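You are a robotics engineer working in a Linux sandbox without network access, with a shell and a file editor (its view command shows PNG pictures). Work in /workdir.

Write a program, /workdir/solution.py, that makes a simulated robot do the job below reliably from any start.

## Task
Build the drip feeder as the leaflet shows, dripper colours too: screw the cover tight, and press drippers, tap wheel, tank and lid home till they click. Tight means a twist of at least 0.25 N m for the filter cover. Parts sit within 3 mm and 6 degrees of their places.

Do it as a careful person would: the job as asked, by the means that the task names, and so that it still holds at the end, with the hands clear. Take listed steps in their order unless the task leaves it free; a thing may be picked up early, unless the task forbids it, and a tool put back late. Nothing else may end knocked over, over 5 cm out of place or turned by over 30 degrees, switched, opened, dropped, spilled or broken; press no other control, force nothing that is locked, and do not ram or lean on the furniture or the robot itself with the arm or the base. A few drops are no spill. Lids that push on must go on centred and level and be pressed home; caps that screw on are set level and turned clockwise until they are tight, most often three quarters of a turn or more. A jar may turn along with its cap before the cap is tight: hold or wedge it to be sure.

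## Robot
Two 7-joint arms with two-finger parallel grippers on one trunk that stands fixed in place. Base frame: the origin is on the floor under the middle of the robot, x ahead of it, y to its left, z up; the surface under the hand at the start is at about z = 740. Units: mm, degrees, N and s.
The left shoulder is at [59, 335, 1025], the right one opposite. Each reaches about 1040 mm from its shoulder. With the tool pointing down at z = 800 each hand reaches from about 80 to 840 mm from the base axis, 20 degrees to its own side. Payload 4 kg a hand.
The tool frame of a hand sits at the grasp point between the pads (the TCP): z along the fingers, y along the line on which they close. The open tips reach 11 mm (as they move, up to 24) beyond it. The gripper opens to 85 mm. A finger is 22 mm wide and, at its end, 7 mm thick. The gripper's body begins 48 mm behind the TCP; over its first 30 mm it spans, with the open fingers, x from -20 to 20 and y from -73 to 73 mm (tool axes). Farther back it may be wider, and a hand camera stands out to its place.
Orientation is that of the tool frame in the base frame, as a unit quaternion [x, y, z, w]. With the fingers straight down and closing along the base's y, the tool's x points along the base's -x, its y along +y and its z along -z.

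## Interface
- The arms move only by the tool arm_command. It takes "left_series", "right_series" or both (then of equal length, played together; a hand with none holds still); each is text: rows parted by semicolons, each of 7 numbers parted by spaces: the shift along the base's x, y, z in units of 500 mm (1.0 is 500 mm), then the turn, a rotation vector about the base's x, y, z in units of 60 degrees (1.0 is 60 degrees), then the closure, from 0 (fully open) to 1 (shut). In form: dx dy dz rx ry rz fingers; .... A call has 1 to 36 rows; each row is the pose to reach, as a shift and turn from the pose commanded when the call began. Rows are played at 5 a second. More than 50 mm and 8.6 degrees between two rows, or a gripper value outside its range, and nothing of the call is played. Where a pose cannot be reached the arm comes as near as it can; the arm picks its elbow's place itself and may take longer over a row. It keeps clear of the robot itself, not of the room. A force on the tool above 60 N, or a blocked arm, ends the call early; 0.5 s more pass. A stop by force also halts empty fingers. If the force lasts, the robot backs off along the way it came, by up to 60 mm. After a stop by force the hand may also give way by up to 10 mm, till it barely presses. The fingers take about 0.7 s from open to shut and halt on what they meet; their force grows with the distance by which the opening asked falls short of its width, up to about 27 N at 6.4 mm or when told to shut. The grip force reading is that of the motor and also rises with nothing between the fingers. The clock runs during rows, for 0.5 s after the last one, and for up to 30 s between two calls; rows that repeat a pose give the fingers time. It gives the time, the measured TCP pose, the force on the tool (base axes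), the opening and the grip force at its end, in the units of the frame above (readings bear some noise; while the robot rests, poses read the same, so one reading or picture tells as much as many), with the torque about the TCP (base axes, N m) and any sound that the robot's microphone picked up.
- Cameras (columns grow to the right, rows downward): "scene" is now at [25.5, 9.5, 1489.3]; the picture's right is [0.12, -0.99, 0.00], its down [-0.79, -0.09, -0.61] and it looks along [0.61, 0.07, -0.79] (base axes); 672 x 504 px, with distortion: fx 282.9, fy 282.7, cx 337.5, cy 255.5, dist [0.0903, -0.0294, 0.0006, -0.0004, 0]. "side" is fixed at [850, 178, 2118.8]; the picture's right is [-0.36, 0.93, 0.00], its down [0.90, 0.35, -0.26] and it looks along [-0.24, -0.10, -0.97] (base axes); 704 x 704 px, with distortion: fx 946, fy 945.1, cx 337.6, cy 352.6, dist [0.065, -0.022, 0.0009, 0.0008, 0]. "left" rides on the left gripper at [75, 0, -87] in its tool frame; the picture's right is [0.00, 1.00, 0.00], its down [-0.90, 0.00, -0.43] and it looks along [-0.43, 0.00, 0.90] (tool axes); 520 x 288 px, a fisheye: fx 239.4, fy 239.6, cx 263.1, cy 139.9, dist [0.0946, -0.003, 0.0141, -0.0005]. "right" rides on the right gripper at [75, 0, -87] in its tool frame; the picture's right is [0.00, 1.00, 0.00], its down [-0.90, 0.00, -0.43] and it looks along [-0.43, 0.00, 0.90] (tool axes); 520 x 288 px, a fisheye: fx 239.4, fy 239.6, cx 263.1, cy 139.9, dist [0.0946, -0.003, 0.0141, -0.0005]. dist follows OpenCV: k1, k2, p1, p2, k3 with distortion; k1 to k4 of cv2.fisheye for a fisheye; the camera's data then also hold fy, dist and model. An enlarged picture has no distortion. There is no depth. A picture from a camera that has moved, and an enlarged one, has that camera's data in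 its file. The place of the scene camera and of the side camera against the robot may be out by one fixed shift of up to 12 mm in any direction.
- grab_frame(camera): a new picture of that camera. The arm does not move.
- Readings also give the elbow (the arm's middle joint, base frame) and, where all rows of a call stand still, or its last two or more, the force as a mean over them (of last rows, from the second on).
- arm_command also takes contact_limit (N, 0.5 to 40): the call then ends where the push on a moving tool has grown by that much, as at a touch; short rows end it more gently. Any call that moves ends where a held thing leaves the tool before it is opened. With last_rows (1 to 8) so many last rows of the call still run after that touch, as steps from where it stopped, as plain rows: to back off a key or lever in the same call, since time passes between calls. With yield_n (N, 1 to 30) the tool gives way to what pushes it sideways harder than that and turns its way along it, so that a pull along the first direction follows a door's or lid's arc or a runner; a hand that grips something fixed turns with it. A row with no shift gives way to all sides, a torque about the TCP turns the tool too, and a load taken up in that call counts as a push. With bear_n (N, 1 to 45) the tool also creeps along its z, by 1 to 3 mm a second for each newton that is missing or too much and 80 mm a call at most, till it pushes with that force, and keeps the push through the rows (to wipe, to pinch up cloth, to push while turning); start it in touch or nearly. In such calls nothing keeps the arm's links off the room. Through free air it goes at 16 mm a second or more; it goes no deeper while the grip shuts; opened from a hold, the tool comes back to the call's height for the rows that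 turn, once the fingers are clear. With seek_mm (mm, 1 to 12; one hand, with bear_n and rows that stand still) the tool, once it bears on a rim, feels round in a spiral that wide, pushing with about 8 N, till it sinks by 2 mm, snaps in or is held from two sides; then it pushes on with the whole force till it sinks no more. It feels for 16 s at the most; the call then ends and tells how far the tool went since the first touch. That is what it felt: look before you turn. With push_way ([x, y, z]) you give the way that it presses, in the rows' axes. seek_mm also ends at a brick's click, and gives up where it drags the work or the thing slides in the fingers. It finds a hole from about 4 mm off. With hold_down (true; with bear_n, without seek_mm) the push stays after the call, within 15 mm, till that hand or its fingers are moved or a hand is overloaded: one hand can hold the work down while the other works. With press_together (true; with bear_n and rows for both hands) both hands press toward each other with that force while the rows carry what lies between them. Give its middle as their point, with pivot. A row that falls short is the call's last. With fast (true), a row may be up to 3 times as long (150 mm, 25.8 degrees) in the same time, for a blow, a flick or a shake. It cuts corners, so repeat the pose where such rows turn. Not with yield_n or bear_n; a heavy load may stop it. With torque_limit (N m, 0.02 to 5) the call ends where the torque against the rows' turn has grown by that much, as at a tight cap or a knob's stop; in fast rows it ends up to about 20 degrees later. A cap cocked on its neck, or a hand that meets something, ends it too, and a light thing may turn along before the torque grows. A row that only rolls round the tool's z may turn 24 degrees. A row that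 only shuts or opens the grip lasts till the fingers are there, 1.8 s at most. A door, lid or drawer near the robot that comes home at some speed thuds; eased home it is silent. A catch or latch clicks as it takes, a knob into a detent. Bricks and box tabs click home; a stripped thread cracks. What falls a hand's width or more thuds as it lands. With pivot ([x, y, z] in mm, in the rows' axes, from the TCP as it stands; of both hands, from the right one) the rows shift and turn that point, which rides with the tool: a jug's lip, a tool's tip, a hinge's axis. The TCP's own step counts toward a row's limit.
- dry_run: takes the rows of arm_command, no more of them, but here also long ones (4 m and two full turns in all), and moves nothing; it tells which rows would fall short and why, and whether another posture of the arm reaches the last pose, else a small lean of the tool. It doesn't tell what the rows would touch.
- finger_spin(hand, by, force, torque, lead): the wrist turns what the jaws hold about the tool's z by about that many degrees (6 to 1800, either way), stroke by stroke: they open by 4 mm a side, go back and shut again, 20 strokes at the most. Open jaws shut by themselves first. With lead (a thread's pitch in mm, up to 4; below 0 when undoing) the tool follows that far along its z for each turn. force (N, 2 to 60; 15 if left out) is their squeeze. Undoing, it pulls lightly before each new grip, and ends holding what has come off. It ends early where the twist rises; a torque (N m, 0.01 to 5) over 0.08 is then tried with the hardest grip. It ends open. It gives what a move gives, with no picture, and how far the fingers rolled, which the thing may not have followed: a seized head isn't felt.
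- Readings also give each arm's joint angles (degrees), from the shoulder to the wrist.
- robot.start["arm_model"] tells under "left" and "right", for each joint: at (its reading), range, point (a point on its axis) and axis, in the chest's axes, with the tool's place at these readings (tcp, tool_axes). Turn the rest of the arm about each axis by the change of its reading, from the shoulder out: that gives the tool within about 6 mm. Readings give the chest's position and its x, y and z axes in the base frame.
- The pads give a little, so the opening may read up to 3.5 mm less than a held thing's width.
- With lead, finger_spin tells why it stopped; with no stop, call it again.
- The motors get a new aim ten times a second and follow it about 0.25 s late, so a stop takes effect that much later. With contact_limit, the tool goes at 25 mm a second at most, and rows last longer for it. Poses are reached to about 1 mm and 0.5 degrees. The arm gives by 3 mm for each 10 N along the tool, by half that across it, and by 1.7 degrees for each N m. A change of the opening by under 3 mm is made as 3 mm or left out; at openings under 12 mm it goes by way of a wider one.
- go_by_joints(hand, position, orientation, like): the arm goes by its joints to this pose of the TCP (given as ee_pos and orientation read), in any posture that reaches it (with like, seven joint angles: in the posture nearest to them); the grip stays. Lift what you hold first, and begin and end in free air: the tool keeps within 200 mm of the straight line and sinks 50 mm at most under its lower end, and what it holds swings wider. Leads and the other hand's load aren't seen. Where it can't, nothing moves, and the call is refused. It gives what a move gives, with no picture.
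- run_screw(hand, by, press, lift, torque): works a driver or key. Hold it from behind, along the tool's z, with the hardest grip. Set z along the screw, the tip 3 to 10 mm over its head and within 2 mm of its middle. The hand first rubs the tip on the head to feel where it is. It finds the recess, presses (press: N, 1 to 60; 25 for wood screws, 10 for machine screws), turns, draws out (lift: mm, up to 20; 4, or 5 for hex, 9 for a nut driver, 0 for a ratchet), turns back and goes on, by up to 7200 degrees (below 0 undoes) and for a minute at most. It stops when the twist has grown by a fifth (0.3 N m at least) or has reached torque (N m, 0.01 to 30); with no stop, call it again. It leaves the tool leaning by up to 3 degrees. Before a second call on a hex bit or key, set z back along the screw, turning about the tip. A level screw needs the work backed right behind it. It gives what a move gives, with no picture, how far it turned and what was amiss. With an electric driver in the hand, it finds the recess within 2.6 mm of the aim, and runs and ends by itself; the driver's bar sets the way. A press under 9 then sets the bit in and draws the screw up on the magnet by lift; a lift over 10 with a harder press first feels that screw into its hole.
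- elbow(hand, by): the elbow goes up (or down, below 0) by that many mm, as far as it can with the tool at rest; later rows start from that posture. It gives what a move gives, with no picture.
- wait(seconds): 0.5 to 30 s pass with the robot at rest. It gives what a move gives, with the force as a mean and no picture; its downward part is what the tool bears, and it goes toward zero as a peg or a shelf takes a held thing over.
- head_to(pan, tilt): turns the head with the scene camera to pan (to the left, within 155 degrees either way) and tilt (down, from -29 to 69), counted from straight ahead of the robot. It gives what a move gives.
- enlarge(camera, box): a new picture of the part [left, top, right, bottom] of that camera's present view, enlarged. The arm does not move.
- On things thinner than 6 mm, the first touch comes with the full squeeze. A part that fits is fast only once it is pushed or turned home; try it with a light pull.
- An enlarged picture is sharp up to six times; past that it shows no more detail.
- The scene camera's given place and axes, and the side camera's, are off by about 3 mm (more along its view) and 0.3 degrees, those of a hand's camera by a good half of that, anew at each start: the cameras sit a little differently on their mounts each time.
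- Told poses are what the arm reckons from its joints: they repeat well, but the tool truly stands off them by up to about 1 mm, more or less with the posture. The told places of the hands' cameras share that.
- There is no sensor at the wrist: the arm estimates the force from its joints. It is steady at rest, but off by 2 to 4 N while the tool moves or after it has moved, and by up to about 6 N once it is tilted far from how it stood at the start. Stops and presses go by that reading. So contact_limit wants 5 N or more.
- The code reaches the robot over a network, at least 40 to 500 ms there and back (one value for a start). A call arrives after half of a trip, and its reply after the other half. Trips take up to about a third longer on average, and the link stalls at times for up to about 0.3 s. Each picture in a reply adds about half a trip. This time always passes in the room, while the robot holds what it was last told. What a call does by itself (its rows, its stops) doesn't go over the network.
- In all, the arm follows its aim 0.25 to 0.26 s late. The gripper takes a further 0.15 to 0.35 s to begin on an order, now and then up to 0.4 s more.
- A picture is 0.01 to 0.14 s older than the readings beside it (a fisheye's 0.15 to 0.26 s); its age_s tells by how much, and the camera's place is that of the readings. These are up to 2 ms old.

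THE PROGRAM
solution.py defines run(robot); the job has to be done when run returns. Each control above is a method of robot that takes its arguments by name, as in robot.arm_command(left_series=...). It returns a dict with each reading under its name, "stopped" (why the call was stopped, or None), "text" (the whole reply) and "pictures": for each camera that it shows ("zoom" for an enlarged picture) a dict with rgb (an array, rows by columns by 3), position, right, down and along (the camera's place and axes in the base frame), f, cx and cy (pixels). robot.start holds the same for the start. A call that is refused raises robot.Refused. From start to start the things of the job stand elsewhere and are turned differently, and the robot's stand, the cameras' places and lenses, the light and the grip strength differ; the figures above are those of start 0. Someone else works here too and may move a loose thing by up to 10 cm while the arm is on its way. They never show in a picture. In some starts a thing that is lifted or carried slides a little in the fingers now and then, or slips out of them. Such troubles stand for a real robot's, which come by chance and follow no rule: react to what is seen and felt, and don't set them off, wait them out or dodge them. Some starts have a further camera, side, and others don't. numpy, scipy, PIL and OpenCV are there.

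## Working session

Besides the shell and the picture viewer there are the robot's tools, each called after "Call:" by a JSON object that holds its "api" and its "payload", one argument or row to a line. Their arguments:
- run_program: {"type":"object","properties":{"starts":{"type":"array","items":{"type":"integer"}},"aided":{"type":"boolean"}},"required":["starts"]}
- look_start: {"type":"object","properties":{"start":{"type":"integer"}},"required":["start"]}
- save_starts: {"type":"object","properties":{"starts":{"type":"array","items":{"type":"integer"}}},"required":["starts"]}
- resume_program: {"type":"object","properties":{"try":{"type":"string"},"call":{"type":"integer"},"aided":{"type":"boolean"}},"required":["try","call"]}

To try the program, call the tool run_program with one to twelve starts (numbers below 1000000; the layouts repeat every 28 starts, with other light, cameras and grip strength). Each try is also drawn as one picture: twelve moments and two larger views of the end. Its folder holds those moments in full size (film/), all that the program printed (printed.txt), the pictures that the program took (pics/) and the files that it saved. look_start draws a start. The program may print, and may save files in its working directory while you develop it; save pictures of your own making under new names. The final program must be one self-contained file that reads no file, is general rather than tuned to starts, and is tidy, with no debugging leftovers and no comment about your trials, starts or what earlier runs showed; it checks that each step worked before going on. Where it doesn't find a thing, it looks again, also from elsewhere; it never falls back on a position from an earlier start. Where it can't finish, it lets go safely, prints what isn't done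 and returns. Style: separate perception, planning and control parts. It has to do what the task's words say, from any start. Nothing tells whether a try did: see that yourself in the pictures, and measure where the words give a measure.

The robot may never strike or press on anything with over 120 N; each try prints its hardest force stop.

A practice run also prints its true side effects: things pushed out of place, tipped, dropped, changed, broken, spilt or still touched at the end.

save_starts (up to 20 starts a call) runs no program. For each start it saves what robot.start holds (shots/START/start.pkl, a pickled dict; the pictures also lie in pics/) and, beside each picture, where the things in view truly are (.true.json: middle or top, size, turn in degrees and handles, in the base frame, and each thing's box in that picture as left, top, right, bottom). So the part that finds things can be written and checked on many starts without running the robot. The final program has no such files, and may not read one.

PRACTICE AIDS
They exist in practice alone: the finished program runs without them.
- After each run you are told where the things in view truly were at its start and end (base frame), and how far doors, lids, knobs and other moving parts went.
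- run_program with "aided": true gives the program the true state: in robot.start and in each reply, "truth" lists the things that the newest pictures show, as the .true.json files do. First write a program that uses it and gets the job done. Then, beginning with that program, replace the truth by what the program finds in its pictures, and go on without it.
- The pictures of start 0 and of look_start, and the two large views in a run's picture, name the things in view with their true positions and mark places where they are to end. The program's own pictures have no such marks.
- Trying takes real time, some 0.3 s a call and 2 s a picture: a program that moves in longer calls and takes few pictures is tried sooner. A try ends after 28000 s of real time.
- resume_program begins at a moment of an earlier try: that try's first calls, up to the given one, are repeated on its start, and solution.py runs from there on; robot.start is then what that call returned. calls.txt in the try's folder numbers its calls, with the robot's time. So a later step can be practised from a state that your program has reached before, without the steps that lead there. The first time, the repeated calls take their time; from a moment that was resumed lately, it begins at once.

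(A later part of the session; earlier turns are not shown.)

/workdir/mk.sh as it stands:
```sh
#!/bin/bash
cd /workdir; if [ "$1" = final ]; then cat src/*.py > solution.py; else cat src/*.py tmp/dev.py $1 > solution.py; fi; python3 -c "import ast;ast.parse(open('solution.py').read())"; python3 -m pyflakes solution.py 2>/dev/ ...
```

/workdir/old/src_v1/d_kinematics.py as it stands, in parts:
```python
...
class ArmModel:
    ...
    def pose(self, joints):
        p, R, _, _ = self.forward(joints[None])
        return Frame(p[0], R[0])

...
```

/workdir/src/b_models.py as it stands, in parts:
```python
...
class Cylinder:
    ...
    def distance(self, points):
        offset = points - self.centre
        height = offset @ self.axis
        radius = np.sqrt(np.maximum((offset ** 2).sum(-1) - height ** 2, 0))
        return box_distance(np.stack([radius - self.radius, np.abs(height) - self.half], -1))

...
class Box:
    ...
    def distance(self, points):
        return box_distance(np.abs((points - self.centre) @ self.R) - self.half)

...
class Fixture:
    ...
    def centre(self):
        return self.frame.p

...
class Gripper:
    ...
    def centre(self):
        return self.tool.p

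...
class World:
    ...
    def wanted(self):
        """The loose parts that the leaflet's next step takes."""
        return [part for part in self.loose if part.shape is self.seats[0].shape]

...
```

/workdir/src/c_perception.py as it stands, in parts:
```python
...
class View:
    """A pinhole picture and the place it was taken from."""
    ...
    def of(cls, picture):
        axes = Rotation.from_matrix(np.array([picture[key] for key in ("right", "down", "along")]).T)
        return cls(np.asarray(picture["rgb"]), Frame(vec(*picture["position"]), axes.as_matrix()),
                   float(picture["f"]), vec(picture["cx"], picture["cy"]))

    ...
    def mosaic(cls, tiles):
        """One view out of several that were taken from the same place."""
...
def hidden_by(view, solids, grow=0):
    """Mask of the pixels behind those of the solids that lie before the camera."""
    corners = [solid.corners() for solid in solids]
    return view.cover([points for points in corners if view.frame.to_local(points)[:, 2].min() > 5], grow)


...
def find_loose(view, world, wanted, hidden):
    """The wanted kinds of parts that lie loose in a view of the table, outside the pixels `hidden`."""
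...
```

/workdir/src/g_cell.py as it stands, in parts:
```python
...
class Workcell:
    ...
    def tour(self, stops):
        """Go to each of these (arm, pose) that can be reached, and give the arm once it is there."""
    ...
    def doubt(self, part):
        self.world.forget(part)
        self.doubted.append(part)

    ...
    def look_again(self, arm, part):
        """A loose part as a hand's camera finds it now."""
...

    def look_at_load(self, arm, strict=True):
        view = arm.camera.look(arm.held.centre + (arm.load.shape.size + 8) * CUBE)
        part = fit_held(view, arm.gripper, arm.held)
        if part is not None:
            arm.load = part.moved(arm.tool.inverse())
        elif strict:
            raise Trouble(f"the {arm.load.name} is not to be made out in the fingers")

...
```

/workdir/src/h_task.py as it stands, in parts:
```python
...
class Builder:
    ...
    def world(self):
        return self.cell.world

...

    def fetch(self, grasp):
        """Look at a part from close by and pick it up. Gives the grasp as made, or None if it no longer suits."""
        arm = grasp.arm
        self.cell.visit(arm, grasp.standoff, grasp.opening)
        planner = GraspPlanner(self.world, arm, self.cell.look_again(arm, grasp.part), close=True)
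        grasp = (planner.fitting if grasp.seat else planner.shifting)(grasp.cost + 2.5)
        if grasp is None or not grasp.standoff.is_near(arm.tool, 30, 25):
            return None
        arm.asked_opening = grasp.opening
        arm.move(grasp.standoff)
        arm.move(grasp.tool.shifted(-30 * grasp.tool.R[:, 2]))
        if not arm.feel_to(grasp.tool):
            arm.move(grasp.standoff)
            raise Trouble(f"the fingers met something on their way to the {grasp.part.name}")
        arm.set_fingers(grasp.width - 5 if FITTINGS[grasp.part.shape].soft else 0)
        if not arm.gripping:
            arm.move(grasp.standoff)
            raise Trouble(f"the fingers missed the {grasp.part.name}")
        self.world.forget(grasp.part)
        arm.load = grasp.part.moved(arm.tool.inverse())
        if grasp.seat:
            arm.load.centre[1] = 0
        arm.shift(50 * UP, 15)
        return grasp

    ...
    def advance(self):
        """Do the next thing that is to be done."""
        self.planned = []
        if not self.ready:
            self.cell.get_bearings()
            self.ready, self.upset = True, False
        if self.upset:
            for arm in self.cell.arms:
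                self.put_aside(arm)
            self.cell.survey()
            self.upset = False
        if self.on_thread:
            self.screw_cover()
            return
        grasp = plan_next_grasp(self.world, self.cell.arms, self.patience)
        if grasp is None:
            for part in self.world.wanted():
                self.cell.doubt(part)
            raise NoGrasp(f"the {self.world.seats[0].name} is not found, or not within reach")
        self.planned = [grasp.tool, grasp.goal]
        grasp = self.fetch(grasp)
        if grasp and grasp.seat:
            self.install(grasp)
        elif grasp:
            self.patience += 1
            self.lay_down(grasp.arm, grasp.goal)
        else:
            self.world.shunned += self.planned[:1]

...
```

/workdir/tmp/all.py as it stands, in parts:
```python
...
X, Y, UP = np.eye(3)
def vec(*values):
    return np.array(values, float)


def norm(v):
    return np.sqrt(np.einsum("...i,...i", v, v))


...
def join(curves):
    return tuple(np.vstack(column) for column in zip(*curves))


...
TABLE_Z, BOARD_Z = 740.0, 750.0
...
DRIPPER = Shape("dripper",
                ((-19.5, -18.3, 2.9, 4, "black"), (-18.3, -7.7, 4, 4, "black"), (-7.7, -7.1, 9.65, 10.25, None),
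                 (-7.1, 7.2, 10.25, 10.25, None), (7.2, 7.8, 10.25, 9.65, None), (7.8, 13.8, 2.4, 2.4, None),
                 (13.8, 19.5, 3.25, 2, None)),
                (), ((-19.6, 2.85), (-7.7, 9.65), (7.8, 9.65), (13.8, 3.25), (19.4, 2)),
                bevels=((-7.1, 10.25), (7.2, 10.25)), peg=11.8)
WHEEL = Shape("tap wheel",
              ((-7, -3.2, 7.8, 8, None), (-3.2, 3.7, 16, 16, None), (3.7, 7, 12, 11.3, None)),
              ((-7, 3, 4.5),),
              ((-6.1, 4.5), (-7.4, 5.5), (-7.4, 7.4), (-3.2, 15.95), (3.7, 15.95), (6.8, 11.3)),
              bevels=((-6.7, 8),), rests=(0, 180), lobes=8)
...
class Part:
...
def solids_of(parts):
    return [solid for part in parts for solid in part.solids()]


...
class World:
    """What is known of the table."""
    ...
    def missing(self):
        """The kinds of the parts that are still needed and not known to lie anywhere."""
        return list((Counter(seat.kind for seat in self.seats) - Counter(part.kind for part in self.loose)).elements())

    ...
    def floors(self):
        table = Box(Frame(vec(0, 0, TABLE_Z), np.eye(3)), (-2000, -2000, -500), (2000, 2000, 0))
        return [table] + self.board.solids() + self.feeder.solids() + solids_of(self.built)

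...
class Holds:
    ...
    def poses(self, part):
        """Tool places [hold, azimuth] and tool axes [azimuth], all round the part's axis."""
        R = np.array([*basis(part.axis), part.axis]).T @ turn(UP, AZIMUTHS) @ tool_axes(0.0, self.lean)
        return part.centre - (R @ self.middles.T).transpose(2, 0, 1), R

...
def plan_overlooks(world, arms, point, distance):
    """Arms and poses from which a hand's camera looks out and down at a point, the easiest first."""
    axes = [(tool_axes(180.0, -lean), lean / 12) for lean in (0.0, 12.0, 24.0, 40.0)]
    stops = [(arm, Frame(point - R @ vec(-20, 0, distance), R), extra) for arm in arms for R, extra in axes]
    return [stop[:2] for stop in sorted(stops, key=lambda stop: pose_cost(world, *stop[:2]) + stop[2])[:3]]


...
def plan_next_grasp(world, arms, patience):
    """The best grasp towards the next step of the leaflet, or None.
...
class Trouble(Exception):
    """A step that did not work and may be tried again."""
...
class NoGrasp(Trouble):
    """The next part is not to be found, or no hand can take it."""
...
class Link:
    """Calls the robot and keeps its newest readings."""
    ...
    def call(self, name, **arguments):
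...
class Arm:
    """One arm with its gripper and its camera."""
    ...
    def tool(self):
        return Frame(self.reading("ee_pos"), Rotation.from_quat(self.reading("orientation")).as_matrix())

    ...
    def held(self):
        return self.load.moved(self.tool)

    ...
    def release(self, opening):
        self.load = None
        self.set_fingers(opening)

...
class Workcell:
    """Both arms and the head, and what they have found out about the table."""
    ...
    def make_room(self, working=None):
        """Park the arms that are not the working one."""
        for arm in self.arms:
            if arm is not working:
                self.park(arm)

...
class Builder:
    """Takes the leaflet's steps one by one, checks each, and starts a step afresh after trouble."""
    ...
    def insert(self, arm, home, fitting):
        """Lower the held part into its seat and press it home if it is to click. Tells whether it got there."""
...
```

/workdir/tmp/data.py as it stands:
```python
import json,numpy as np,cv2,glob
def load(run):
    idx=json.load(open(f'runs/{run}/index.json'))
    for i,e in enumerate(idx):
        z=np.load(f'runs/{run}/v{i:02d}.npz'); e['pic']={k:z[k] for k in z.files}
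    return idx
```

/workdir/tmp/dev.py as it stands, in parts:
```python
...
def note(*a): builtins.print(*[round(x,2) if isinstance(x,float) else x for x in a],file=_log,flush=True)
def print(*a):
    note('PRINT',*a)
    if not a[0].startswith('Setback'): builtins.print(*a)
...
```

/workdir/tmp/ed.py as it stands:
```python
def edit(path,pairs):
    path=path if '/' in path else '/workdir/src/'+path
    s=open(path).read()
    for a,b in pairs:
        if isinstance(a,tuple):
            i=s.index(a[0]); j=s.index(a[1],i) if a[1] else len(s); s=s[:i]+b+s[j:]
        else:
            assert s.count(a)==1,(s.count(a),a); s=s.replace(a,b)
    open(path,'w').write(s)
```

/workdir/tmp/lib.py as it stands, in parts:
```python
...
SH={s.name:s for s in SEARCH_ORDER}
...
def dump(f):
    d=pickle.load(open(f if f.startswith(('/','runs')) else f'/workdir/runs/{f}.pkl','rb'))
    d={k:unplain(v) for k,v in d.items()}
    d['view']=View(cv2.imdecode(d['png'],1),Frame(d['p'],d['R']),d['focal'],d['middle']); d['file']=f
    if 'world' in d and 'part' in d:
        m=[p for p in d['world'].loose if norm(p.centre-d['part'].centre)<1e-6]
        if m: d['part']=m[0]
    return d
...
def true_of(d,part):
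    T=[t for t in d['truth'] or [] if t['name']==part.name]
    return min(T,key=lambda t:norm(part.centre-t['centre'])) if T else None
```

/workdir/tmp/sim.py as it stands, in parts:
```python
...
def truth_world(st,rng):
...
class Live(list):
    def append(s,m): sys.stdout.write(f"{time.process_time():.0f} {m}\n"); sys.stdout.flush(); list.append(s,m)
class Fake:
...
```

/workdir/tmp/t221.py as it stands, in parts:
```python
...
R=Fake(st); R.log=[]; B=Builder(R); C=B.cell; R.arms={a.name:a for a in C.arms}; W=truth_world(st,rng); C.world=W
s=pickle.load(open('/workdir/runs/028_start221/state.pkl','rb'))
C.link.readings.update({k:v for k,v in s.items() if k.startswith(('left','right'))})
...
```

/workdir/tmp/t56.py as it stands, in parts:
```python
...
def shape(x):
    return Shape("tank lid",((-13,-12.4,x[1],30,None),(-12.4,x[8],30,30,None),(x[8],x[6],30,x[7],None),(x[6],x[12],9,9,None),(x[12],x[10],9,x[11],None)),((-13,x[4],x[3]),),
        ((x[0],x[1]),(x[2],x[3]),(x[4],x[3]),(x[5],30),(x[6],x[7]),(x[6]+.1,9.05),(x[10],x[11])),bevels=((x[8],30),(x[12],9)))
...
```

View /workdir/tmp/v238.png

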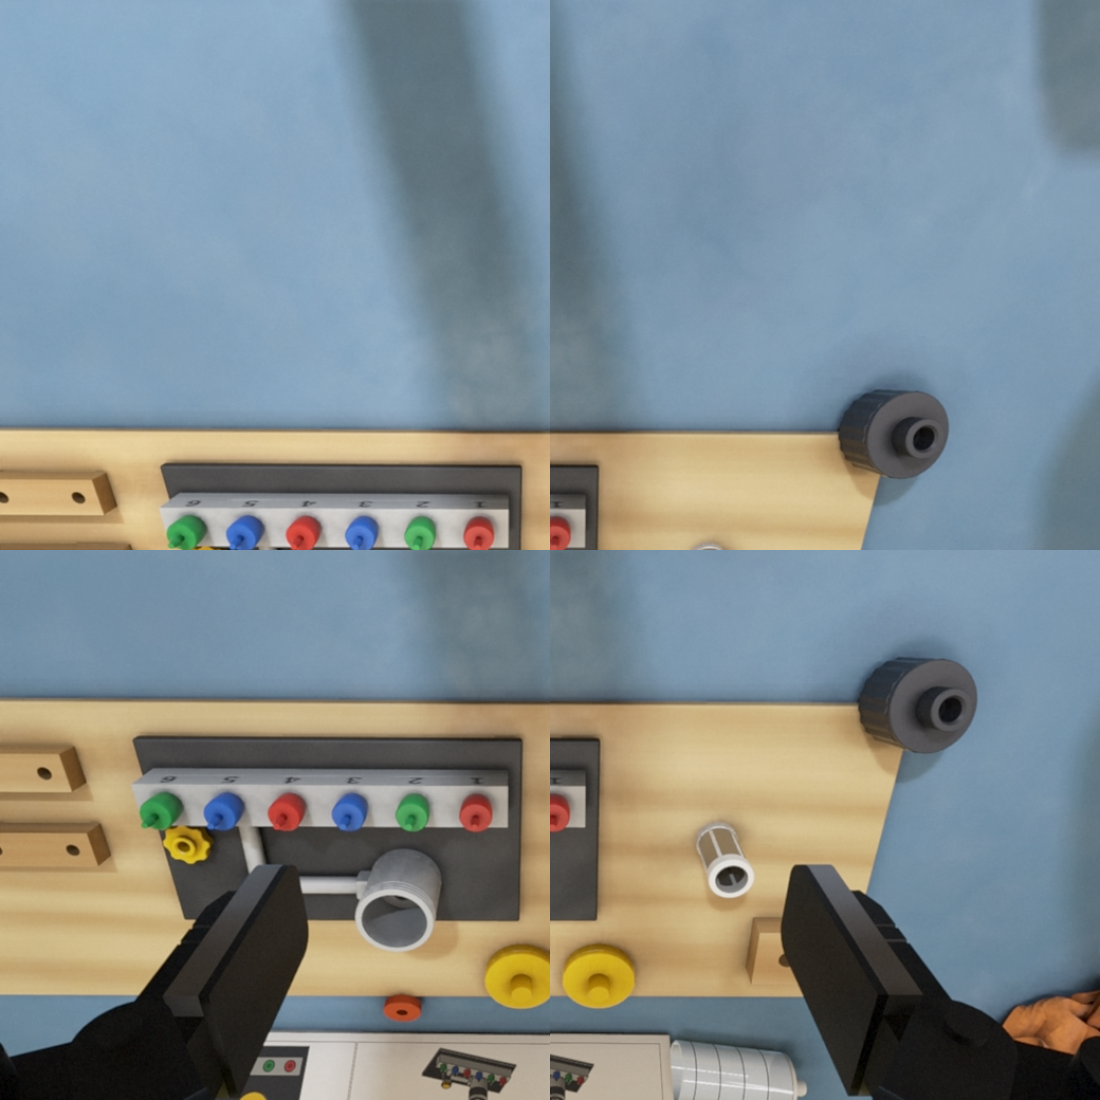

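```bash
cd /workdir/tmp && cat > t238.py <<'E'
import sys; sys.path.insert(0,'/workdir/tmp')
from sim import *
st=14
rng=np.random.default_rng(0)
R=Fake(st); R.log=[]; B=Builder(R); C=B.cell; R.arms={a.name:a for a in C.arms}; W=truth_world(st,rng); C.world=W
C.make_room()
W.built=W.seats[:6]; W.seats=W.seats[6:]; W.loose=[p for p in W.loose if p.shape not in (DRIPPER,WHEEL)]
vs=[]
for n in range(381,385):
    j=json.load(open(f'/workdir/runs/029_start238/pics/{n}_zoom.json'))
    j['rgb']=cv2.imread(f'/workdir/runs/029_start238/pics/{n}_zoom.png')[:,:,::-1].copy()
    vs.append(View.of(j))
view=View.mosaic(vs)
t=time.process_time()
found=find_loose(view,W,W.missing(),hidden_by(view,solids_of(W.loose),3))
print([(p.name,p.centre,p.axis,p.score) for p in found],time.process_time()-t)
for wheel in found+[Part(WHEEL,'yellow',vec(608,-95,765.5),-UP)]:
    W.loose=[p for p in W.loose if p.shape is not WHEEL]+[wheel]
    t=time.process_time()
    g=plan_next_grasp(W,C.arms,0)
    print(wheel.centre,wheel.axis,g and (g.arm.name,g.seat is not None,g.cost,g.tool.R[:,2],g.tool.R[:,1],g.goal.R[:,2]),time.process_time()-t)
E
python3 t238.py; sed -n '/^def find_loose/,/^def find_heaps/p' ../src/c_perception.py | head -120
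```

```text
def find_loose(view, world, wanted, hidden):
    """The wanted kinds of parts that lie loose in a view of the table, outside the pixels `hidden`."""
    taken = hidden | hidden_by(view, solids_of(world.built) + world.leaflet.solids()[:1], 3)
    found = []
    for shape, colour in sorted(set(wanted), key=lambda kind: (SEARCH_ORDER.index(kind[0]), kind[1])):
        alike = colour in ("black", "grey") and hidden_by(view, world.feeder.solids(), 3)
        count = wanted.count((shape, colour))
        for part in find_parts(view, world, shape, colour, count, taken | alike, world.floors()[1:]):
            taken |= view.cover(part.hulls(), 2)
            found.append(part)
    return foundTraceback (most recent call last):
  File "/workdir/tmp/t238.py", line 6, in <module>
    C.make_room()
    ~~~~~~~~~~~^^
  File "/workdir/tmp/all.py", line 2128, in make_room
    self.park(arm)
    ~~~~~~~~~^^^^^
  File "/workdir/tmp/all.py", line 2119, in park
    self.travel(arm, goals[np.argmin(costs)])
    ~~~~~~~~~~~^^^^^^^^^^^^^^^^^^^^^^^^^^^^^^
  File "/workdir/tmp/all.py", line 2101, in travel
    arm.play(batch + 2 * batch[-1:])
    ~~~~~~~~^^^^^^^^^^^^^^^^^^^^^^^^
  File "/workdir/tmp/all.py", line 2027, in play
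    stopped = self.link.call("arm_command", **self.series(poses), **options)["stopped"]
              ~~~~~~~~~~~~~~^^^^^^^^^^^^^^^^^^^^^^^^^^^^^^^^^^^^^^^^^^^^^^^^
  File "/workdir/tmp/all.py", line 1905, in call
    reply = getattr(self.robot, name)(**arguments)
  File "/workdir/tmp/sim.py", line 53, in arm_command
    def arm_command(s,**k): return s.go(k,True)
                                   ~~~~^^^^^^^^
  File "/workdir/tmp/sim.py", line 51, in go
    s.r.update({h+'_ee_pos':f.p,h+'_orientation':Rotation.from_matrix(f.R).as_quat(),h+'_joint angles':q,h+'_opening':max(o,s.width if o<s.width-1 and (arm.load or s.closing) else 0)})
                                                                                                                                         ^^^^^^^
AttributeError: 'Fake' object has no attribute 'width'
```

```bash
cd /workdir/tmp && sed -i 's/^R=Fake(st); R.log=\[\];/R=Fake(st); R.log=[]; R.width=0; R.closing=False;/' t238.py && python3 t238.py 2>&1 | tail
```

```text
[('tap wheel', array([ 609.91, -103.53,  757.03]), array([ 0., -0., -1.]), np.float64(0.6716334025654538))] 1.7562717390000002
[ 609.91 -103.53  757.03] [ 0. -0. -1.] None 25.472113413
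[608.  -95.  765.5] [-0. -0. -1.] ('right', False, np.float64(9.948736846599019), array([ 0.34,  0.  , -0.94]), array([-0.,  1.,  0.]), array([-0.15,  0.85, -0.5 ])) 60.510573193
```

```bash
cd /workdir && sed -n '/^class World/,$p' src/b_models.py; grep -n "^def \|^class " src/c_perception.py
```

```text
class World:
    """What is known of the table."""
    table: np.ndarray   # the corners of its top
    board: Board
    feeder: Feeder
    leaflet: Leaflet
    heaps: list = field(default_factory=list)
    loose: list = field(default_factory=list)
    built: list = field(default_factory=list)
    seats: list = field(default_factory=list)     # the parts still to be built in, each at its place
    shunned: list = field(default_factory=list)   # tool poses that have led to trouble

    def missing(self):
        """The kinds of the parts that are still needed and not known to lie anywhere."""
        return list((Counter(seat.kind for seat in self.seats) - Counter(part.kind for part in self.loose)).elements())

    def wanted(self):
        """The loose parts that the leaflet's next step takes."""
        return [part for part in self.loose if part.shape is self.seats[0].shape]

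    def take_in(self, found):
        """Parts that were found replace those known so far; the ones not seen are kept."""
        known, self.loose = self.loose, list(found)
        for part in known:
            if part.kind in self.missing() and all(norm(part.centre - new.centre) > 20 for new in found):
                self.loose.append(part)

    def forget(self, part):
        self.loose = [other for other in self.loose if norm(other.centre - part.centre) > 1]

    def move_feeder(self, feeder):
        motion = feeder.frame @ self.feeder.frame.inverse()
        self.feeder = feeder
        for part in self.built + self.seats:
            part.centre, part.spoke = motion.to_world(part.centre), motion.R @ part.spoke

    def floors(self):
        table = Box(Frame(vec(0, 0, TABLE_Z), np.eye(3)), (-2000, -2000, -500), (2000, 2000, 0))
        return [table] + self.board.solids() + self.feeder.solids() + solids_of(self.built)

    def solids(self, without=None):
        return self.floors() + self.leaflet.solids() + solids_of(part for part in self.loose if part is not without)

    def floor_under(self, points, margin):
        """Height of the highest floor that reaches `margin` past each point on all sides."""
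        heights = np.full(len(points), TABLE_Z)
        low, high = points.min(0), points.max(0)
        for solid in self.floors()[1:]:
            if (solid.centre + solid.extent < low)[:2].any() or (solid.centre - solid.extent > high)[:2].any():
                continue
            over = solid.distance(points * vec(1, 1, 0) + UP * solid.centre[2]) < -margin
            heights[over] = np.maximum(heights[over], solid.centre[2] + solid.extent[2])
        return heights

    def drop_heights(self, part, centres, margin):
        """How far the part would fall from each of these places."""
        points = (part.footing() - part.centre + centres[:, None]).reshape(-1, 3)
        return (points[:, 2] - self.floor_under(points, margin)).reshape(len(centres), -1).min(1)
28:class View:
119:def square_to(directions):
124:def contrast(slope, tone):
130:def edge_field(rgb):
138:def fill_hull(canvas, pixels, value):
143:def blobs(mask, least_area):
154:def match_things(view, things, low, high, cell, unsure=None):
197:def draw_outline(view, points, stretches):
204:def crowding(pixels, normals, lengths, breadth):
211:def doubled(normals):
216:def slide_outline(view, thing, blockers, shifts, spins):
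232:class Fit:
243:def fit_edges(view, thing, spreads, reach, blockers=(), axes=np.eye(3)):
278:def find_camera_error(view, gripper):
284:def paint_share(view, part, unsure):
304:def level_grid(view):
311:def find_table(view):
321:def match_fixture(view, found):
332:def find_fixture(view, kind, places, height_spread):
341:def find_fixtures(view):
352:def read_colour_order(view, leaflet):
368:def attitudes(shape):
376:def settled(view, world, part, window):
386:def refine_loose(view, world, part, unsure, blockers, reach):
400:def grounds_behind(view, world, pixel, lift):
409:def distinct(matches):
420:def fit_in_box(view, world, shape, colour, low, high, unsure, blockers, expected=None):
457:def best_of(fits):
462:def isolation(view, part, unsure):
469:def dyed_cloth(view, colour, scale):
478:def find_parts(view, world, shape, colour, count, taken, blockers):
504:def find_heaps(view, world):
516:def hidden_by(view, solids, grow=0):
522:def find_again(view, world, part, gripper):
533:def fit_held(view, gripper, part):
567:def fit_feeder(view, world, point, blockers, slack):
580:def fit_upright(view, part, blockers):
586:def fit_seated(view, part, blockers):
595:def find_loose(view, world, wanted, hidden):
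```

```bash
cd /workdir && python3 - <<'E'
import re
s=open('src/c_perception.py').read()
a=s.index('def find_loose')
import ast
t=ast.parse(s)
L=s.split('\n')
for n in t.body:
    if getattr(n,'name','') in ('find_parts','find_again','resting_poses','settle','PartSearch','guesses','rest_on') or (hasattr(n,'name') and 'floor_under' in '\n'.join(L[n.lineno-1:n.end_lineno])):
        print('\n'.join(L[n.lineno-1:n.end_lineno])); print()
E
```

```text
def grounds_behind(view, world, pixel, lift):
    """The heights of the floors, far apart, over which a point `lift` high would show at this pixel."""
    levels = np.arange(TABLE_Z, TABLE_Z + 100, 2.0)
    floors = world.floor_under(np.array([view.on_level(pixel, level + lift) for level in levels]), 3)
    highest = floors[np.abs(floors - levels) <= 1].max(initial=TABLE_Z)
    usual = floors[levels == BOARD_Z][0]
    return [usual, highest] if highest > usual + 15 else [usual]

def find_parts(view, world, shape, colour, count, taken, blockers):
    """Up to `count` loose parts of one kind outside the pixels `taken`, best first."""
    found, tried, taken = [], [], taken.copy()
    scale = view.scale(view.on_level(view.size / 2, BOARD_Z))
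    grain = np.ones((int(0.38 * min(shape.radius, shape.half) * scale) + 1,) * 2, np.uint8)
    cloth = dyed_cloth(view, colour, scale)
    while len(tried) < count + 6:
        mask = cv2.morphologyEx(((view.paints[colour] > 0.5) & ~taken).astype(np.uint8), cv2.MORPH_OPEN, grain) > 0
        spots = [(trust, *spot) for trust, region in ((1, ~cloth), (0.6, cloth))
                 for spot in blobs(mask & region, 0.35 * (shape.radius * scale) ** 2)
                 if all(norm(spot[0] - old) > 2 for old in tried) and norm(spot[2] - spot[1]) < 220 * scale
                 and inset(world.table, view.on_level(spot[0], BOARD_Z)) > -15]
        if not spots:
            break
        trust, middle, low, high = spots[0]
        tried.append(middle)
        part = fit_in_box(view, world, shape, colour, low, high, taken, blockers)
        if part is None or inset(world.table, part.centre) < -5:
            continue
        part.score *= trust * isolation(view, part, taken)
        if part.score > LEAST_SCORE:
            found.append(part)
            taken |= view.cover(part.hulls(), 2)
    return sorted(found, key=lambda part: -part.score)[:count]

def find_again(view, world, part, gripper):
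    """A loose part, which the world does not list, as it lies now near where it was; or None."""
    unsure = hidden_by(view, gripper.solids() + solids_of(world.loose + world.built))
    pixel, slack = view.project(part.centre), 8 * view.scale(part.centre)
    found = fit_in_box(view, world, part.shape, part.colour, pixel - slack, pixel + slack, unsure,
                       world.floors() + gripper.solids(), part)
    found.score *= isolation(view, found, unsure) if part.colour in KIN else 1
    near = norm(found.centre - part.centre) < 2.5 * part.shape.size
    return found if near and found.score > LEAST_SCORE + 0.05 else None
```

```bash
cd /workdir && sed -n '365,460p' src/c_perception.py; sed -n '/^def match_things/,/^def draw_outline/p' src/c_perception.py; ls tmp/*.py | tr '\n' ' '
```

```text
    return None


def attitudes(shape):
    """Axes along which a loose part may point."""
    tilts = sorted({*shape.rests, *((18, 60, 76, 104, 120) if shape.long else (15, 30, 45, 60, 90, 120, 160))})
    counts = [1 if tilt % 180 == 0 else 30 if shape.long and tilt == 90 else 16 if 40 < tilt < 160 else 8
              for tilt in tilts]
    return [turn(UP, 360 * i / count) @ turn(Y, tilt) @ UP for tilt, count in zip(tilts, counts) for i in range(count)]


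def settled(view, world, part, window):
    """The part slid along its line of sight, by `window` at most, to each place where it rests; the nearest first."""
    ray = (view.eye - part.centre) / (view.eye - part.centre)[2]
    rises = np.linspace(-window, window, 21)
    gaps = world.drop_heights(part, part.centre + rises[:, None] * ray, 3.5 + 1 / view.scale(part.centre))
    rises = sorted((rises - gaps)[np.abs(gaps) <= window / 10], key=abs)
    return [replace(part, centre=part.centre + ray * rise) for i, rise in enumerate(rises)
            if all(abs(rise - nearer) > 4 for nearer in rises[:i])]


def refine_loose(view, world, part, unsure, blockers, reach):
    """Fit a part that rests somewhere; gives the evidence for it, and the part scored by edges and paints."""
    tilt = 2.5 if part.levelled() else 10
    part = max((fit_edges(view, spun, (12, 12, 5, tilt, tilt, 15), reach, blockers) for spun in part.spins()),
               key=lambda fit: fit.hit).thing
    if part.levelled():
        part, tilt = part.levelled(), 0.2
    rests = settled(view, world, part, 10)
    fit = fit_edges(view, (rests + [part])[0], (8, 8, 0.5 if rests else 4, tilt, tilt, 10), reach / 2 + 1, blockers)
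    paint = paint_share(view, fit.thing, unsure)
    usual = 0.85 ** sum((not rests, not fit.thing.levelled(), fit.thing.axis[2] < -0.5))
    return fit.hit * fit.support * (0.5 + paint) * usual, replace(fit.thing, score=fit.support * np.sqrt(paint))


def grounds_behind(view, world, pixel, lift):
    """The heights of the floors, far apart, over which a point `lift` high would show at this pixel."""
    levels = np.arange(TABLE_Z, TABLE_Z + 100, 2.0)
    floors = world.floor_under(np.array([view.on_level(pixel, level + lift) for level in levels]), 3)
    highest = floors[np.abs(floors - levels) <= 1].max(initial=TABLE_Z)
    usual = floors[levels == BOARD_Z][0]
    return [usual, highest] if highest > usual + 15 else [usual]


def distinct(matches):
    """The best few matches that differ in attitude."""
    matches, picks = sorted(matches, key=lambda part: -part.score * (1 if part.levelled() else 0.85)), []
    for part in matches:
        spacing = 13 if len(picks) < 4 else 40
        if len(picks) < 7 and part.score > max(0.13, 0.55 * matches[0].score) \
                and all(angle_between(part.axis, pick.axis) > spacing for pick in picks):
            picks.append(part)
    return picks


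def fit_in_box(view, world, shape, colour, low, high, unsure, blockers, expected=None):
    """The best fit of a shape whose middle shows in or near a box of the picture.

    With `expected`, the part as it was last seen, a poor fit is tried anew from attitudes close to it.
    """
    def resting(axis, ground):
        lift = -Part(shape, colour, np.zeros(3), axis).footing()[:, 2].min()
        return Part(shape, colour, view.on_level(middle, ground + lift), axis)

    def matched(parts):
        return match_things(view, parts, low - margin, high + margin, cell, unsure)

    def refined(parts):
        rests = [one for part in parts for one in settled(view, world, part, 22)[:2] or [part]]
        return [refine_loose(view, world, part, unsure, blockers, 2 + 1.5 * cell) for part in rests]

    middle = (low + high) / 2
    grounds = grounds_behind(view, world, middle, shape.radius)
    scale = view.scale(resting(UP, grounds[0]).centre)
    margin, cell = 1.5 * shape.size * scale, max(np.sqrt(shape.radius) * scale / 3.2, 1)
    fits = refined(matched([expected])) if expected else []
    for ground in grounds:
        fits += refined(distinct(matched([resting(axis, ground) for axis in attitudes(shape)])))
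    if fits and not shape.long:
        fits += refined([best_of(fits).upended()])
    for _ in range(2 if expected else 0):
        best = best_of(fits)
        if best.score < GOOD_SCORE:
            level, steep = basis(best.axis)
            fits += refined(matched([replace(best, axis=turns(a * level + b * steep) @ best.axis)
                                     for a in (-7, 0, 7) for b in (-7, 0, 7)]))
            shifts = lattice(0.4 * shape.half * best.axis, 5 * level, 1)
            slid = slide_outline(view, best, blockers, shifts, turn(level, np.arange(-4.0, 4.1)))
            fits.append(refine_loose(view, world, slid, unsure, blockers, scale))
    return best_of(fits)


def best_of(fits):
    """Of pairs of evidence and part, the part with the most; None if there are none."""
    return max(fits, key=lambda fit: fit[0], default=(0, None))[1]

def match_things(view, things, low, high, cell, unsure=None):
    """Slide each thing, level, to where it fits best in a box of the picture, and score it.

    The picture is shrunk by `cell`. The paint of the pixels `unsure` tells nothing.
    """
    size = np.maximum(((high - low) / cell).astype(int), 1)

    def shrunk(image):
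        crop = cv2.warpAffine(image, np.c_[np.eye(2), -low], (size * cell).astype(int), borderMode=cv2.BORDER_REPLICATE)
        return cv2.resize(crop, size, interpolation=cv2.INTER_AREA)

    def overlap(image, template):
        return cv2.matchTemplate(image, template.astype(np.float32), cv2.TM_CCORR)

    doubt = 0 if unsure is None else shrunk(unsure.astype(np.float32))
    paints = {paint: shrunk(view.paints[paint]) * (1 - doubt) for _, paint in things[0].patches(view.eye)
              if paint != "hollow"}
    edges, matched = edge_field(shrunk(view.smooth)), []
    for thing in things:
        patches = [(view.project(hull) / cell, paint) for hull, paint in thing.patches(view.eye)]
        spread = np.vstack([pixels for pixels, _ in patches])
        origin = spread.min(0) - 3
        canvas = np.zeros(np.minimum(spread.max(0) + 4 - origin, size).astype(int)[::-1], np.uint8)
        labels = {paint: i + 1 for i, (_, paint) in enumerate(patches)}
        for pixels, paint in patches:
            fill_hull(canvas, pixels - origin, labels[paint])
        masks = {paint: canvas == labels[paint] for paint in paints}
        band = (cv2.dilate(canvas, np.ones((5, 5), np.uint8)) > 0) & (canvas == 0)
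        painted = sum(overlap(paints[paint] + 0.2 * doubt, mask) for paint, mask in masks.items())
        painted /= sum(mask.sum() for mask in masks.values()) + 2 * overlap(paints[thing.colour], band) + 1

        pixels, normals, lengths = draw_outline(view, *thing.outline(view.eye))
        spots = np.clip(np.round(pixels / cell - origin).astype(int), 0, np.array(canvas.shape[::-1]) - 1)
        lines = np.zeros((*canvas.shape, 2))
        np.add.at(lines, tuple(spots.T[::-1]), doubled(normals) * lengths[:, None] / lengths.sum())

        _, score, _, at = cv2.minMaxLoc((painted + 0.15) * (overlap(edges, lines) + 0.15))
        pixel = view.project(thing.centre) + low + (np.array(at) + 0.5 - origin) * cell - 0.5
        shift = view.on_level(pixel, thing.centre[2]) - thing.centre
        matched.append(replace(thing.moved(Frame(shift, np.eye(3))), score=score))
    return sorted(matched, key=lambda thing: -thing.score)


def draw_outline(view, points, stretches):
tmp/all.py tmp/cam.py tmp/col.py tmp/collect.py tmp/data.py tmp/dev.py tmp/e.py tmp/e1.py tmp/e100.py tmp/e101.py tmp/e102.py tmp/e103.py tmp/e104.py tmp/e105.py tmp/e106.py tmp/e107.py tmp/e108.py tmp/e109.py tmp/e110.py tmp/e111.py tmp/e112.py tmp/e113.py tmp/e114.py tmp/ed.py tmp/flip.py tmp/jam.py tmp/lib.py tmp/lib0.py tmp/limit.py tmp/mont.py tmp/noway.py tmp/p_err.py tmp/rect.py tmp/rings.py tmp/s1.py tmp/sim.py tmp/t1.py tmp/t10.py tmp/t11.py tmp/t12.py tmp/t13.py tmp/t14.py tmp/t15.py tmp/t16.py tmp/t17.py tmp/t18.py tmp/t19.py tmp/t2.py tmp/t20.py tmp/t221.py tmp/t238.py tmp/t3.py tmp/t30.py tmp/t31.py tmp/t32.py tmp/t33.py tmp/t34.py tmp/t35.py tmp/t4.py tmp/t40.py tmp/t41.py tmp/t42.py tmp/t43.py tmp/t44.py tmp/t45.py tmp/t46.py tmp/t47.py tmp/t48.py tmp/t49.py tmp/t5.py tmp/t50.py tmp/t51.py tmp/t52.py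 tmp/t53.py tmp/t54.py tmp/t55.py tmp/t56.py tmp/t57.py tmp/t58.py tmp/t59.py tmp/t6.py tmp/t7.py tmp/t8.py tmp/t9.py 
```

```bash
cd /workdir && python3 - <<'E'
import sys,pickle
sys.path.insert(0,'/workdir/tmp')
from ed import edit
edit('src/b_models.py',[('''            over = solid.distance(points * vec(1, 1, 0) + UP * solid.centre[2]) < -margin
''','''            depth = -solid.distance(points * vec(1, 1, 0) + UP * solid.centre[2])
            over = depth > min(margin, solid.extent[2] - 0.1)   # no point lies deeper than half the thickness
''')])
edit('src/g_cell.py',[('''    def look_at_load(self, arm, strict=True):
''','''    def look_closer(self, part):
        """Bring a hand's camera over a loose part to measure it."""
        for arm in self.tour(plan_overlooks(self.world, self.arms, part.centre, 130)):
            self.look_again(arm, part)
            return

    def look_at_load(self, arm, strict=True):
''')])
edit('src/h_task.py',[('''        grasp = plan_next_grasp(self.world, self.cell.arms, self.patience)
        if grasp is None:
            for part in self.world.wanted():
                self.cell.doubt(part)
            raise NoGrasp(f"the {self.world.seats[0].name} is not found, or not within reach")
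        self.planned = [grasp.tool, grasp.goal]
''','''        grasp = self.next_grasp()
        self.planned = [grasp.tool, grasp.goal]
'''),
('''    def fetch(self, grasp):
''','''    def next_grasp(self):
        """If no wanted part can be taken, they are first measured from close by, and then sought elsewhere."""
        for remedy in (self.cell.look_closer, self.cell.doubt):
            grasp = plan_next_grasp(self.world, self.cell.arms, self.patience)
            if grasp:
                return grasp
            for part in self.world.wanted():
                remedy(part)
        raise NoGrasp(f"the {self.world.seats[0].name} is not found, or not within reach")

    def fetch(self, grasp):
''')])
print(list(pickle.load(open('runs/028_start221/state.pkl','rb'))))
E
cd tmp; sed -i 's/^for wheel in found+.*/for wheel in found:/' t238.py; python3 t238.py | tail -3; sed -n '/^def unplain/,$p' lib.py; ls -d ../runs/02[0-4]* | wc -l; ls ../runs/024_start100 | head -5
```

```text
['stopped', 'text', 'time', 'left_ee_pos', 'left_orientation', 'left_wrist_force', 'left_torque', 'left_opening', 'left_grasp_force', 'left_joint angles', 'left_elbow', 'right_ee_pos', 'right_orientation', 'right_wrist_force', 'right_torque', 'right_opening', 'right_grasp_force', 'right_joint angles', 'right_elbow', "right joints allow a turn about the tool's z of", 'chest position', 'chest axes', 'head pan, tilt', 'arm_model']
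[('tap wheel', array([604.81, -98.23, 765.39]), array([-0.  , -0.01, -1.  ]), np.float64(0.6174070500625859))] 1.715421369
[604.81 -98.23 765.39] [-0.   -0.01 -1.  ] ('right', False, np.float64(10.088601743437167), array([ 0.34, -0.  , -0.94]), array([0.01, 1.  , 0.  ]), array([-0.15,  0.85, -0.5 ])) 47.888490117
def unplain(x):
    if isinstance(x,tuple) and x and isinstance(x[0],str):
        k=x[0]
        if k=='Part': return Part(SH[x[1]],*x[2:])
        if k=='Gripper': return Gripper(Frame(x[1],x[2]),x[3])
        if k in('Board','Feeder','Leaflet'): return globals()[k](Frame(x[1],x[2]),x[3])
        if k=='World': return World(x[7] if len(x)>7 else table_of(x[1][1]),unplain(x[1]),unplain(x[2]),unplain(x[3]),[Heap(*h) for h in x[4]],unplain(x[5]),unplain(x[6]))
        if k=='Shape': return SH[x[1]]
    if isinstance(x,list) and x and isinstance(x[0],tuple): return [unplain(y) for y in x]
    return x
def dump(f):
    d=pickle.load(open(f if f.startswith(('/','runs')) else f'/workdir/runs/{f}.pkl','rb'))
    d={k:unplain(v) for k,v in d.items()}
    d['view']=View(cv2.imdecode(d['png'],1),Frame(d['p'],d['R']),d['focal'],d['middle']); d['file']=f
    if 'world' in d and 'part' in d:
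        m=[p for p in d['world'].loose if norm(p.centre-d['part'].centre)<1e-6]
        if m: d['part']=m[0]
    return d
def dumps(pat,tag):
    for f in sorted(glob.glob(f'runs/{pat}/d*.pkl')):
        if pickle.load(open(f,'rb'))['tag']==tag: yield dump(f)
def true_of(d,part):
    T=[t for t in d['truth'] or [] if t['name']==part.name]
    return min(T,key=lambda t:norm(part.centre-t['centre'])) if T else None
34
calls.txt
d000.jpg
d000.pkl
d001.jpg
d001.pkl
```

```bash
cd /workdir && cat > tmp/t_reg.py <<'E'
import sys; sys.path.insert(0,'/workdir/tmp')
from lib import *
from multiprocessing import Pool
cv2.setNumThreads(1)
new=World.floor_under
def old(self, points, margin):
    heights = np.full(len(points), TABLE_Z)
    for solid in self.floors()[1:]:
        over = solid.distance(points * vec(1, 1, 0) + UP * solid.centre[2]) < -margin
        heights[over] = np.maximum(heights[over], solid.centre[2] + solid.extent[2])
    return heights
def one(f):
    d=dump(f); out=[]
    for fn in (old,new):
        World.floor_under=fn
        r=find_loose(d['view'],d['world'],[(SH[s],c) for s,c in d['wanted']],np.zeros(d['view'].rgb.shape[:2],bool))
        out.append(r)
    diff=[(p.name,p.centre.round(),true_of(d,p) and true_of(d,p)['centre'],k) for k in (0,1) for p in out[k] if min(norm(p.centre-q.centre) for q in out[1-k])>1]
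    return f,len(out[0]),len(out[1]),diff
fs=[f for f in sorted(glob.glob('runs/024_*/d00[0-1].pkl')) if pickle.load(open(f,'rb'))['tag']=='survey'][:10]
for r in Pool(2).imap(one,fs): print(*r,flush=True)
E
timeout 560 python3 tmp/t_reg.py
cat > tmp/resume6.py <<'E'
# probe: resume with the drippers already built
_run0=run
_gb=Workcell.get_bearings
_W=World.missing
def _missing(self):
    if len(self.seats)==12: self.built,self.seats=self.seats[:6],self.seats[6:]
    return _W(self)
World.missing=_missing
class _R:
    def __init__(s,r):
        s._r=r; s.start=dict(r.start); s.start['pictures']={c:r.grab_frame(camera=c)['pictures'][c] for c in('left','right')}
    def __getattr__(s,n): return getattr(s._r,n)
_li=Link.__init__
def _init(self,robot): _li(self,robot); self.clicks=6
Link.__init__=_init
def run(robot): _run0(_R(robot))
E
./mk.sh tmp/resume6.py; true
```

```text
runs/024_start100/d000.pkl 12 12 []
runs/024_start101/d000.pkl 12 12 []
runs/024_start102/d000.pkl 12 12 []
runs/024_start103/d000.pkl 12 12 []
runs/024_start104/d000.pkl 12 12 []
runs/024_start105/d000.pkl 12 12 []
runs/024_start106/d000.pkl 12 12 []
runs/024_start107/d000.pkl 12 12 []
runs/024_start108/d000.pkl 12 12 []
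runs/024_start109/d000.pkl 12 12 []
```

Call:
{"api": "resume_program", "payload": {
  "try": "029_start238",
  "call": 251
}}

```text
start 238: the program ran to its end; ended at 1097 s after 228 calls; force stops 0; side effects: none; picture: runs/030_start238/film.png
truly, at the start (base frame, mm): filter screen middle [613.0, 227.0, 776.0], turned 149.0 degrees; orange seal middle [781.0, 41.0, 749.0], turned 97.0 degrees; filter cover middle [503.0, 343.0, 770.0], turned 86.0 degrees; feed tank middle [852.0, 270.0, 767.0], turned 171.0 degrees; tank lid middle [741.0, 142.0, 763.0], turned -145.0 degrees; tap wheel middle [687.0, -293.0, 757.0], turned -85.0 degrees; red dripper middle [470.0, -34.0, 750.0], turned 157.0 degrees; green dripper middle [463.0, -81.0, 750.0], turned 174.0 degrees; blue dripper middle [581.0, -171.0, 760.0], turned -19.0 degrees; red dripper middle [546.0, -351.0, 750.0], turned 156.0 degrees; blue dripper middle [604.0, -341.0, 751.0], turned -74.0 degrees; green dripper middle [584.0, -250.0, 760.0], turned -31.0 degrees; feeder base middle [607.0, 10.0, 780.0], turned -90.0 degrees; plywood board middle [640.0, 10.0, 755.0], turned -90.0 degrees
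truly, at the end (base frame, mm): filter screen middle [643.0, 55.0, 792.0], turned 148.0 degrees; orange seal middle [644.0, 56.0, 819.0], turned 96.0 degrees; filter cover middle [643.0, 55.0, 820.0], turned 96.0 degrees; feed tank middle [643.0, 55.0, 890.0], turned -142.0 degrees; tank lid middle [643.0, 55.0, 954.0], turned -144.0 degrees; tap wheel middle [643.0, -50.0, 797.0], turned 141.0 degrees; red dripper middle [569.0, 110.0, 794.0], turned 35.0 degrees; green dripper middle [569.0, 70.0, 794.0], turned 149.0 degrees; blue dripper middle [569.0, -50.0, 794.0], turned -165.0 degrees; red dripper middle [569.0, -10.0, 794.0], turned 137.0 degrees; blue dripper middle [569.0, 30.0, 794.0], turned 177.0 degrees; green dripper middle [569.0, -90.0, 794.0], turned 45.0 degrees; straining cloth middle [620.0, -501.0, 760.0], its own corners [[586.0, -445.0, 741.0], [571.0, -545.0, 741.0], [642.0, -580.0, 741.0], [678.0, -405.0, 741.0]], 29% lying open
The drip feeder is built.
```

```bash
cd /workdir && grep -E "==|PRINT|survey|again" runs/030_start238/log.txt | cut -c1-170 | head -16; cat tmp/sum.sh; grep -h -B2 "PRINT Setback: the .* slipped" runs/02[0-4]*/log.txt | grep "#" | grep STOP | cut -c1-200 | head -8
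```

```text
 d0 survey 6/6 23s [86, 51, 72, 79, 76, 57]
== tap wheel SHIFT left c9.8 at [606.8 -97.6 764.5] ax [0.3 0.  0.9] mid [ 4.  -0.  18.5] open 47.72 z [ 0.3 -0.  -0.9] gz [-0.4 -0.7 -0.5] 49.3s
 d1 again tap wheel moved [ 1.1  0.9 -0.1] ax [-0.0, -0.0, -1.0] s 0.54 
 d2 again tap wheel moved [ -9.4 -20.8  -9.2] ax [0.0, 0.01, -1.0] s 0.69 
== tap wheel SHIFT left c8.3 at [408.2  37.9 746.9] ax [-0.8  0.   0.6] mid [-7.  -0.  18.5] open 48.0 z [-0.3 -0.8 -0.6] gz [ 0.   0.6 -0.8] 113.8s
 d3 again tap wheel moved [-0.1 -0.5  0.1] ax [0.0, 0.02, -1.0] s 0.71 
 d4 again tap wheel moved [-3.1 -1.  -1.5] ax [0.01, 1.0, 0.02] s 0.6 
== tap wheel fit left c2.2 at [401.8  43.9 755.4] ax [ 0.7  0.  -0.7] mid [-0.2 -0.  17.7] open 48.0 z [-0.1 -0.7 -0.7] gz [ 0.5  0.5 -0.7] 0.6s
 d5 again tap wheel moved [-1.8  1.1 -0.1] ax [0.01, 1.0, -0.06] s 0.59 
== filter screen fit left c3.2 at [610.1 225.4 775.9] ax [ 0. -0. -1.] mid [ 0.  -0.  43.7] open 46.0 z [ 0. -0. -1.] gz [ 0.  0. -1.] 5.1s
 d12 again filter screen moved [ 2.   0.2 -0.1] ax [-0.0, 0.0, 1.0] s 0.76 
== orange seal fit right c4.2 at [773.7  39.2 754.4] ax [ 0.5 -0.  -0.8] mid [-8.4  0.  23.7] open 48.0 z [ 0.3  0.1 -0.9] gz [ 0.5  0.1 -0.8] 1.5s
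 d23 again orange seal moved [ 8.5  1.8 -5.7] ax [0.26, -0.0, 0.97] s 0.7 
== filter cover fit left c0.8 at [499.8 340.9 769.7] ax [ 0.2 -0.  -1. ] mid [0.2 0.  9.3] open 74.6 z [ 0.  -0.2 -1. ] gz [-0.1 -0.2 -1. ] 0.9s
 d36 again filter cover moved [ 2.8  0.8 -0.1] ax [-0.18, 0.12, 0.98] s 0.81 
== feed tank fit left c2.1 at [850.6 267.9 766.7] ax [ 0.8  0.  -0.5] mid [8.4 0.  8.8] open 70.0 z [ 0.4  0.5 -0.8] gz [-0.3 -0.8 -0.5] 0.9s
#!/bin/bash
# sum.sh run-number : one-line-per-event digest
for d in /workdir/runs/$1_start*; do echo "--- $(basename $d) $(tail -1 $d/log.txt)"; python3 - $d/log.txt <<'P'
import sys,re
out=[]
for l in open(sys.argv[1]):
    m=re.match(r'== (\w+) (\w+) (fit|SHIFT) (\w)\w+ c([\d.]+)',l)
    if m: out.append(f"| {m[1][0]+m[2][:4]}{'~'*(m[3]!='fit')}{m[4].upper()}{float(m[5]):.0f}")
    elif 'seek_mm' in l: out.append('SEEK'+('!' if 'snap' in l else ''))
    elif 'bear_n' in l and 'snap' in l: out.append('p'+re.search(r'bear_n=(\d+)',l)[1])
    elif 'snap' in l: out.append('p0')
    elif 'heard' in l: out.append('HEARD '+l.split('heard:')[1].strip()[:30])
    elif l.startswith(' inserted False'): out.append('FAILINS')
    elif l.startswith('PRINT') and 'is built' not in l: out.append('['+l[6:].strip().replace('Setback: ','').replace('the commanded pose is now the measured one','')[:110]+']')
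    elif 'Traceback' in l or 'REFUSED' in l: out.append(l.strip()[:100])
    elif 'survey' in l and (m:=re.search(r'survey (\d+)/(\d+)',l)) and m[1]!=m[2]: out.append(f'S{m[1]}/{m[2]}')
    elif ' mate None' in l: out.append('m-')
print(' '.join(out)[:1500])
P
done
  #435 t964 l 5 p [887.4 308.1 831.4] F [-0.4  0.5  1.5] Tz -0.13 o 42.5 g 1.6 STOP stopped in row 5 (left hand): the held thing left the tool; the commanded pose is now the measured one stopped in ro
  #317 t661 r 32 p [ 450.9 -135.2  808.4] F [-0.7 -0.5  0.3] Tz -0.03 o 0.0 g 22.2 STOP stopped in row 29 (right hand): the held thing left the tool; the commanded pose is now the measured one heard: 
  #453 t966 r 20 p [421.5  -9.5 858.3] F [ 0.8 -1.4  0.6] Tz -0.09 o 0.0 g 15.9 STOP stopped in row 4 (right hand): the held thing left the tool; the commanded pose is now the measured one stopped in 
  #277 t487 l 21 p [575.2 192.2 878.8] F [1.9 0.8 0.4] Tz 0.04 o 25.7 g 2.0 STOP stopped in row 10 (left hand): the held thing left the tool; the commanded pose is now the measured one heard: thud sto
  #124 t240 l 19 p [359.8 -15.1 788.9] F [ 0.4 -1.2  1.8] Tz 0.09 o 27.7 g 0.1 STOP stopped in row 19 (left hand): the held thing left the tool; the commanded pose is now the measured one stopped in r
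  #187 t338 l 30 p [442.    1.7 865.6] F [ 1.1 -2.1  1.4] Tz 0.16 o 0.0 g 27.2 STOP stopped in row 7 (left hand): the held thing left the tool; the commanded pose is now the measured one heard: thud s
  #204 t441 r 5 p [ 533.4 -170.5  819.7] F [-1.2 -0.1  1.1] Tz 0.0 o 0.0 g 22.0 STOP stopped in row 4 (right hand): the held thing left the tool; the commanded pose is now the measured one stopped in 
  #89 t183 l 31 p [ 493.4 -320.1  879.3] F [ 0.4 -1.5 -1.3] Tz -0.13 o 0.0 g 31.0 STOP stopped in row 6 (left hand): the held thing left the tool; the commanded pose is now the measured one stopped in
```

```bash
cd /workdir
cat > tmp/drop.py <<'E'
# probe: let parts fall at a random row of their carry
_inst=Builder.install
_D=dict(rng=None,armed=False,done=set())
def _install(self,grasp):
    if _D['rng'] is None: _D['rng']=np.random.default_rng(int(abs(self.world.feeder.centre[:2].sum())*1000))
    key=(grasp.seat.name,len(self.world.built))
    _D['armed']=key not in _D['done'] and _D['rng'].random()<(0.17 if grasp.seat.shape is DRIPPER else 0.5)
    _D['done'].add(key)
    try: _inst(self,grasp)
    finally: _D['armed']=False
Builder.install=_install
_pl=Arm.play
def _dplay(self,poses,**o):
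    if _D['armed'] and self.load:
        _D['armed']=False
        k=int(_D['rng'].integers(2,len(poses)-1)); name=self.load.name; opening=self.opening
        _pl(self,poses[:k])
        note('PRINT DROP',name,self.held.centre.round())
        self.release(opening+8); self.link.call('wait',seconds=1)
        raise Trouble(f"dropped")
    return _pl(self,poses,**o)
Arm.play=_dplay
E
./mk.sh tmp/drop.py
```

```text
(no output)
```

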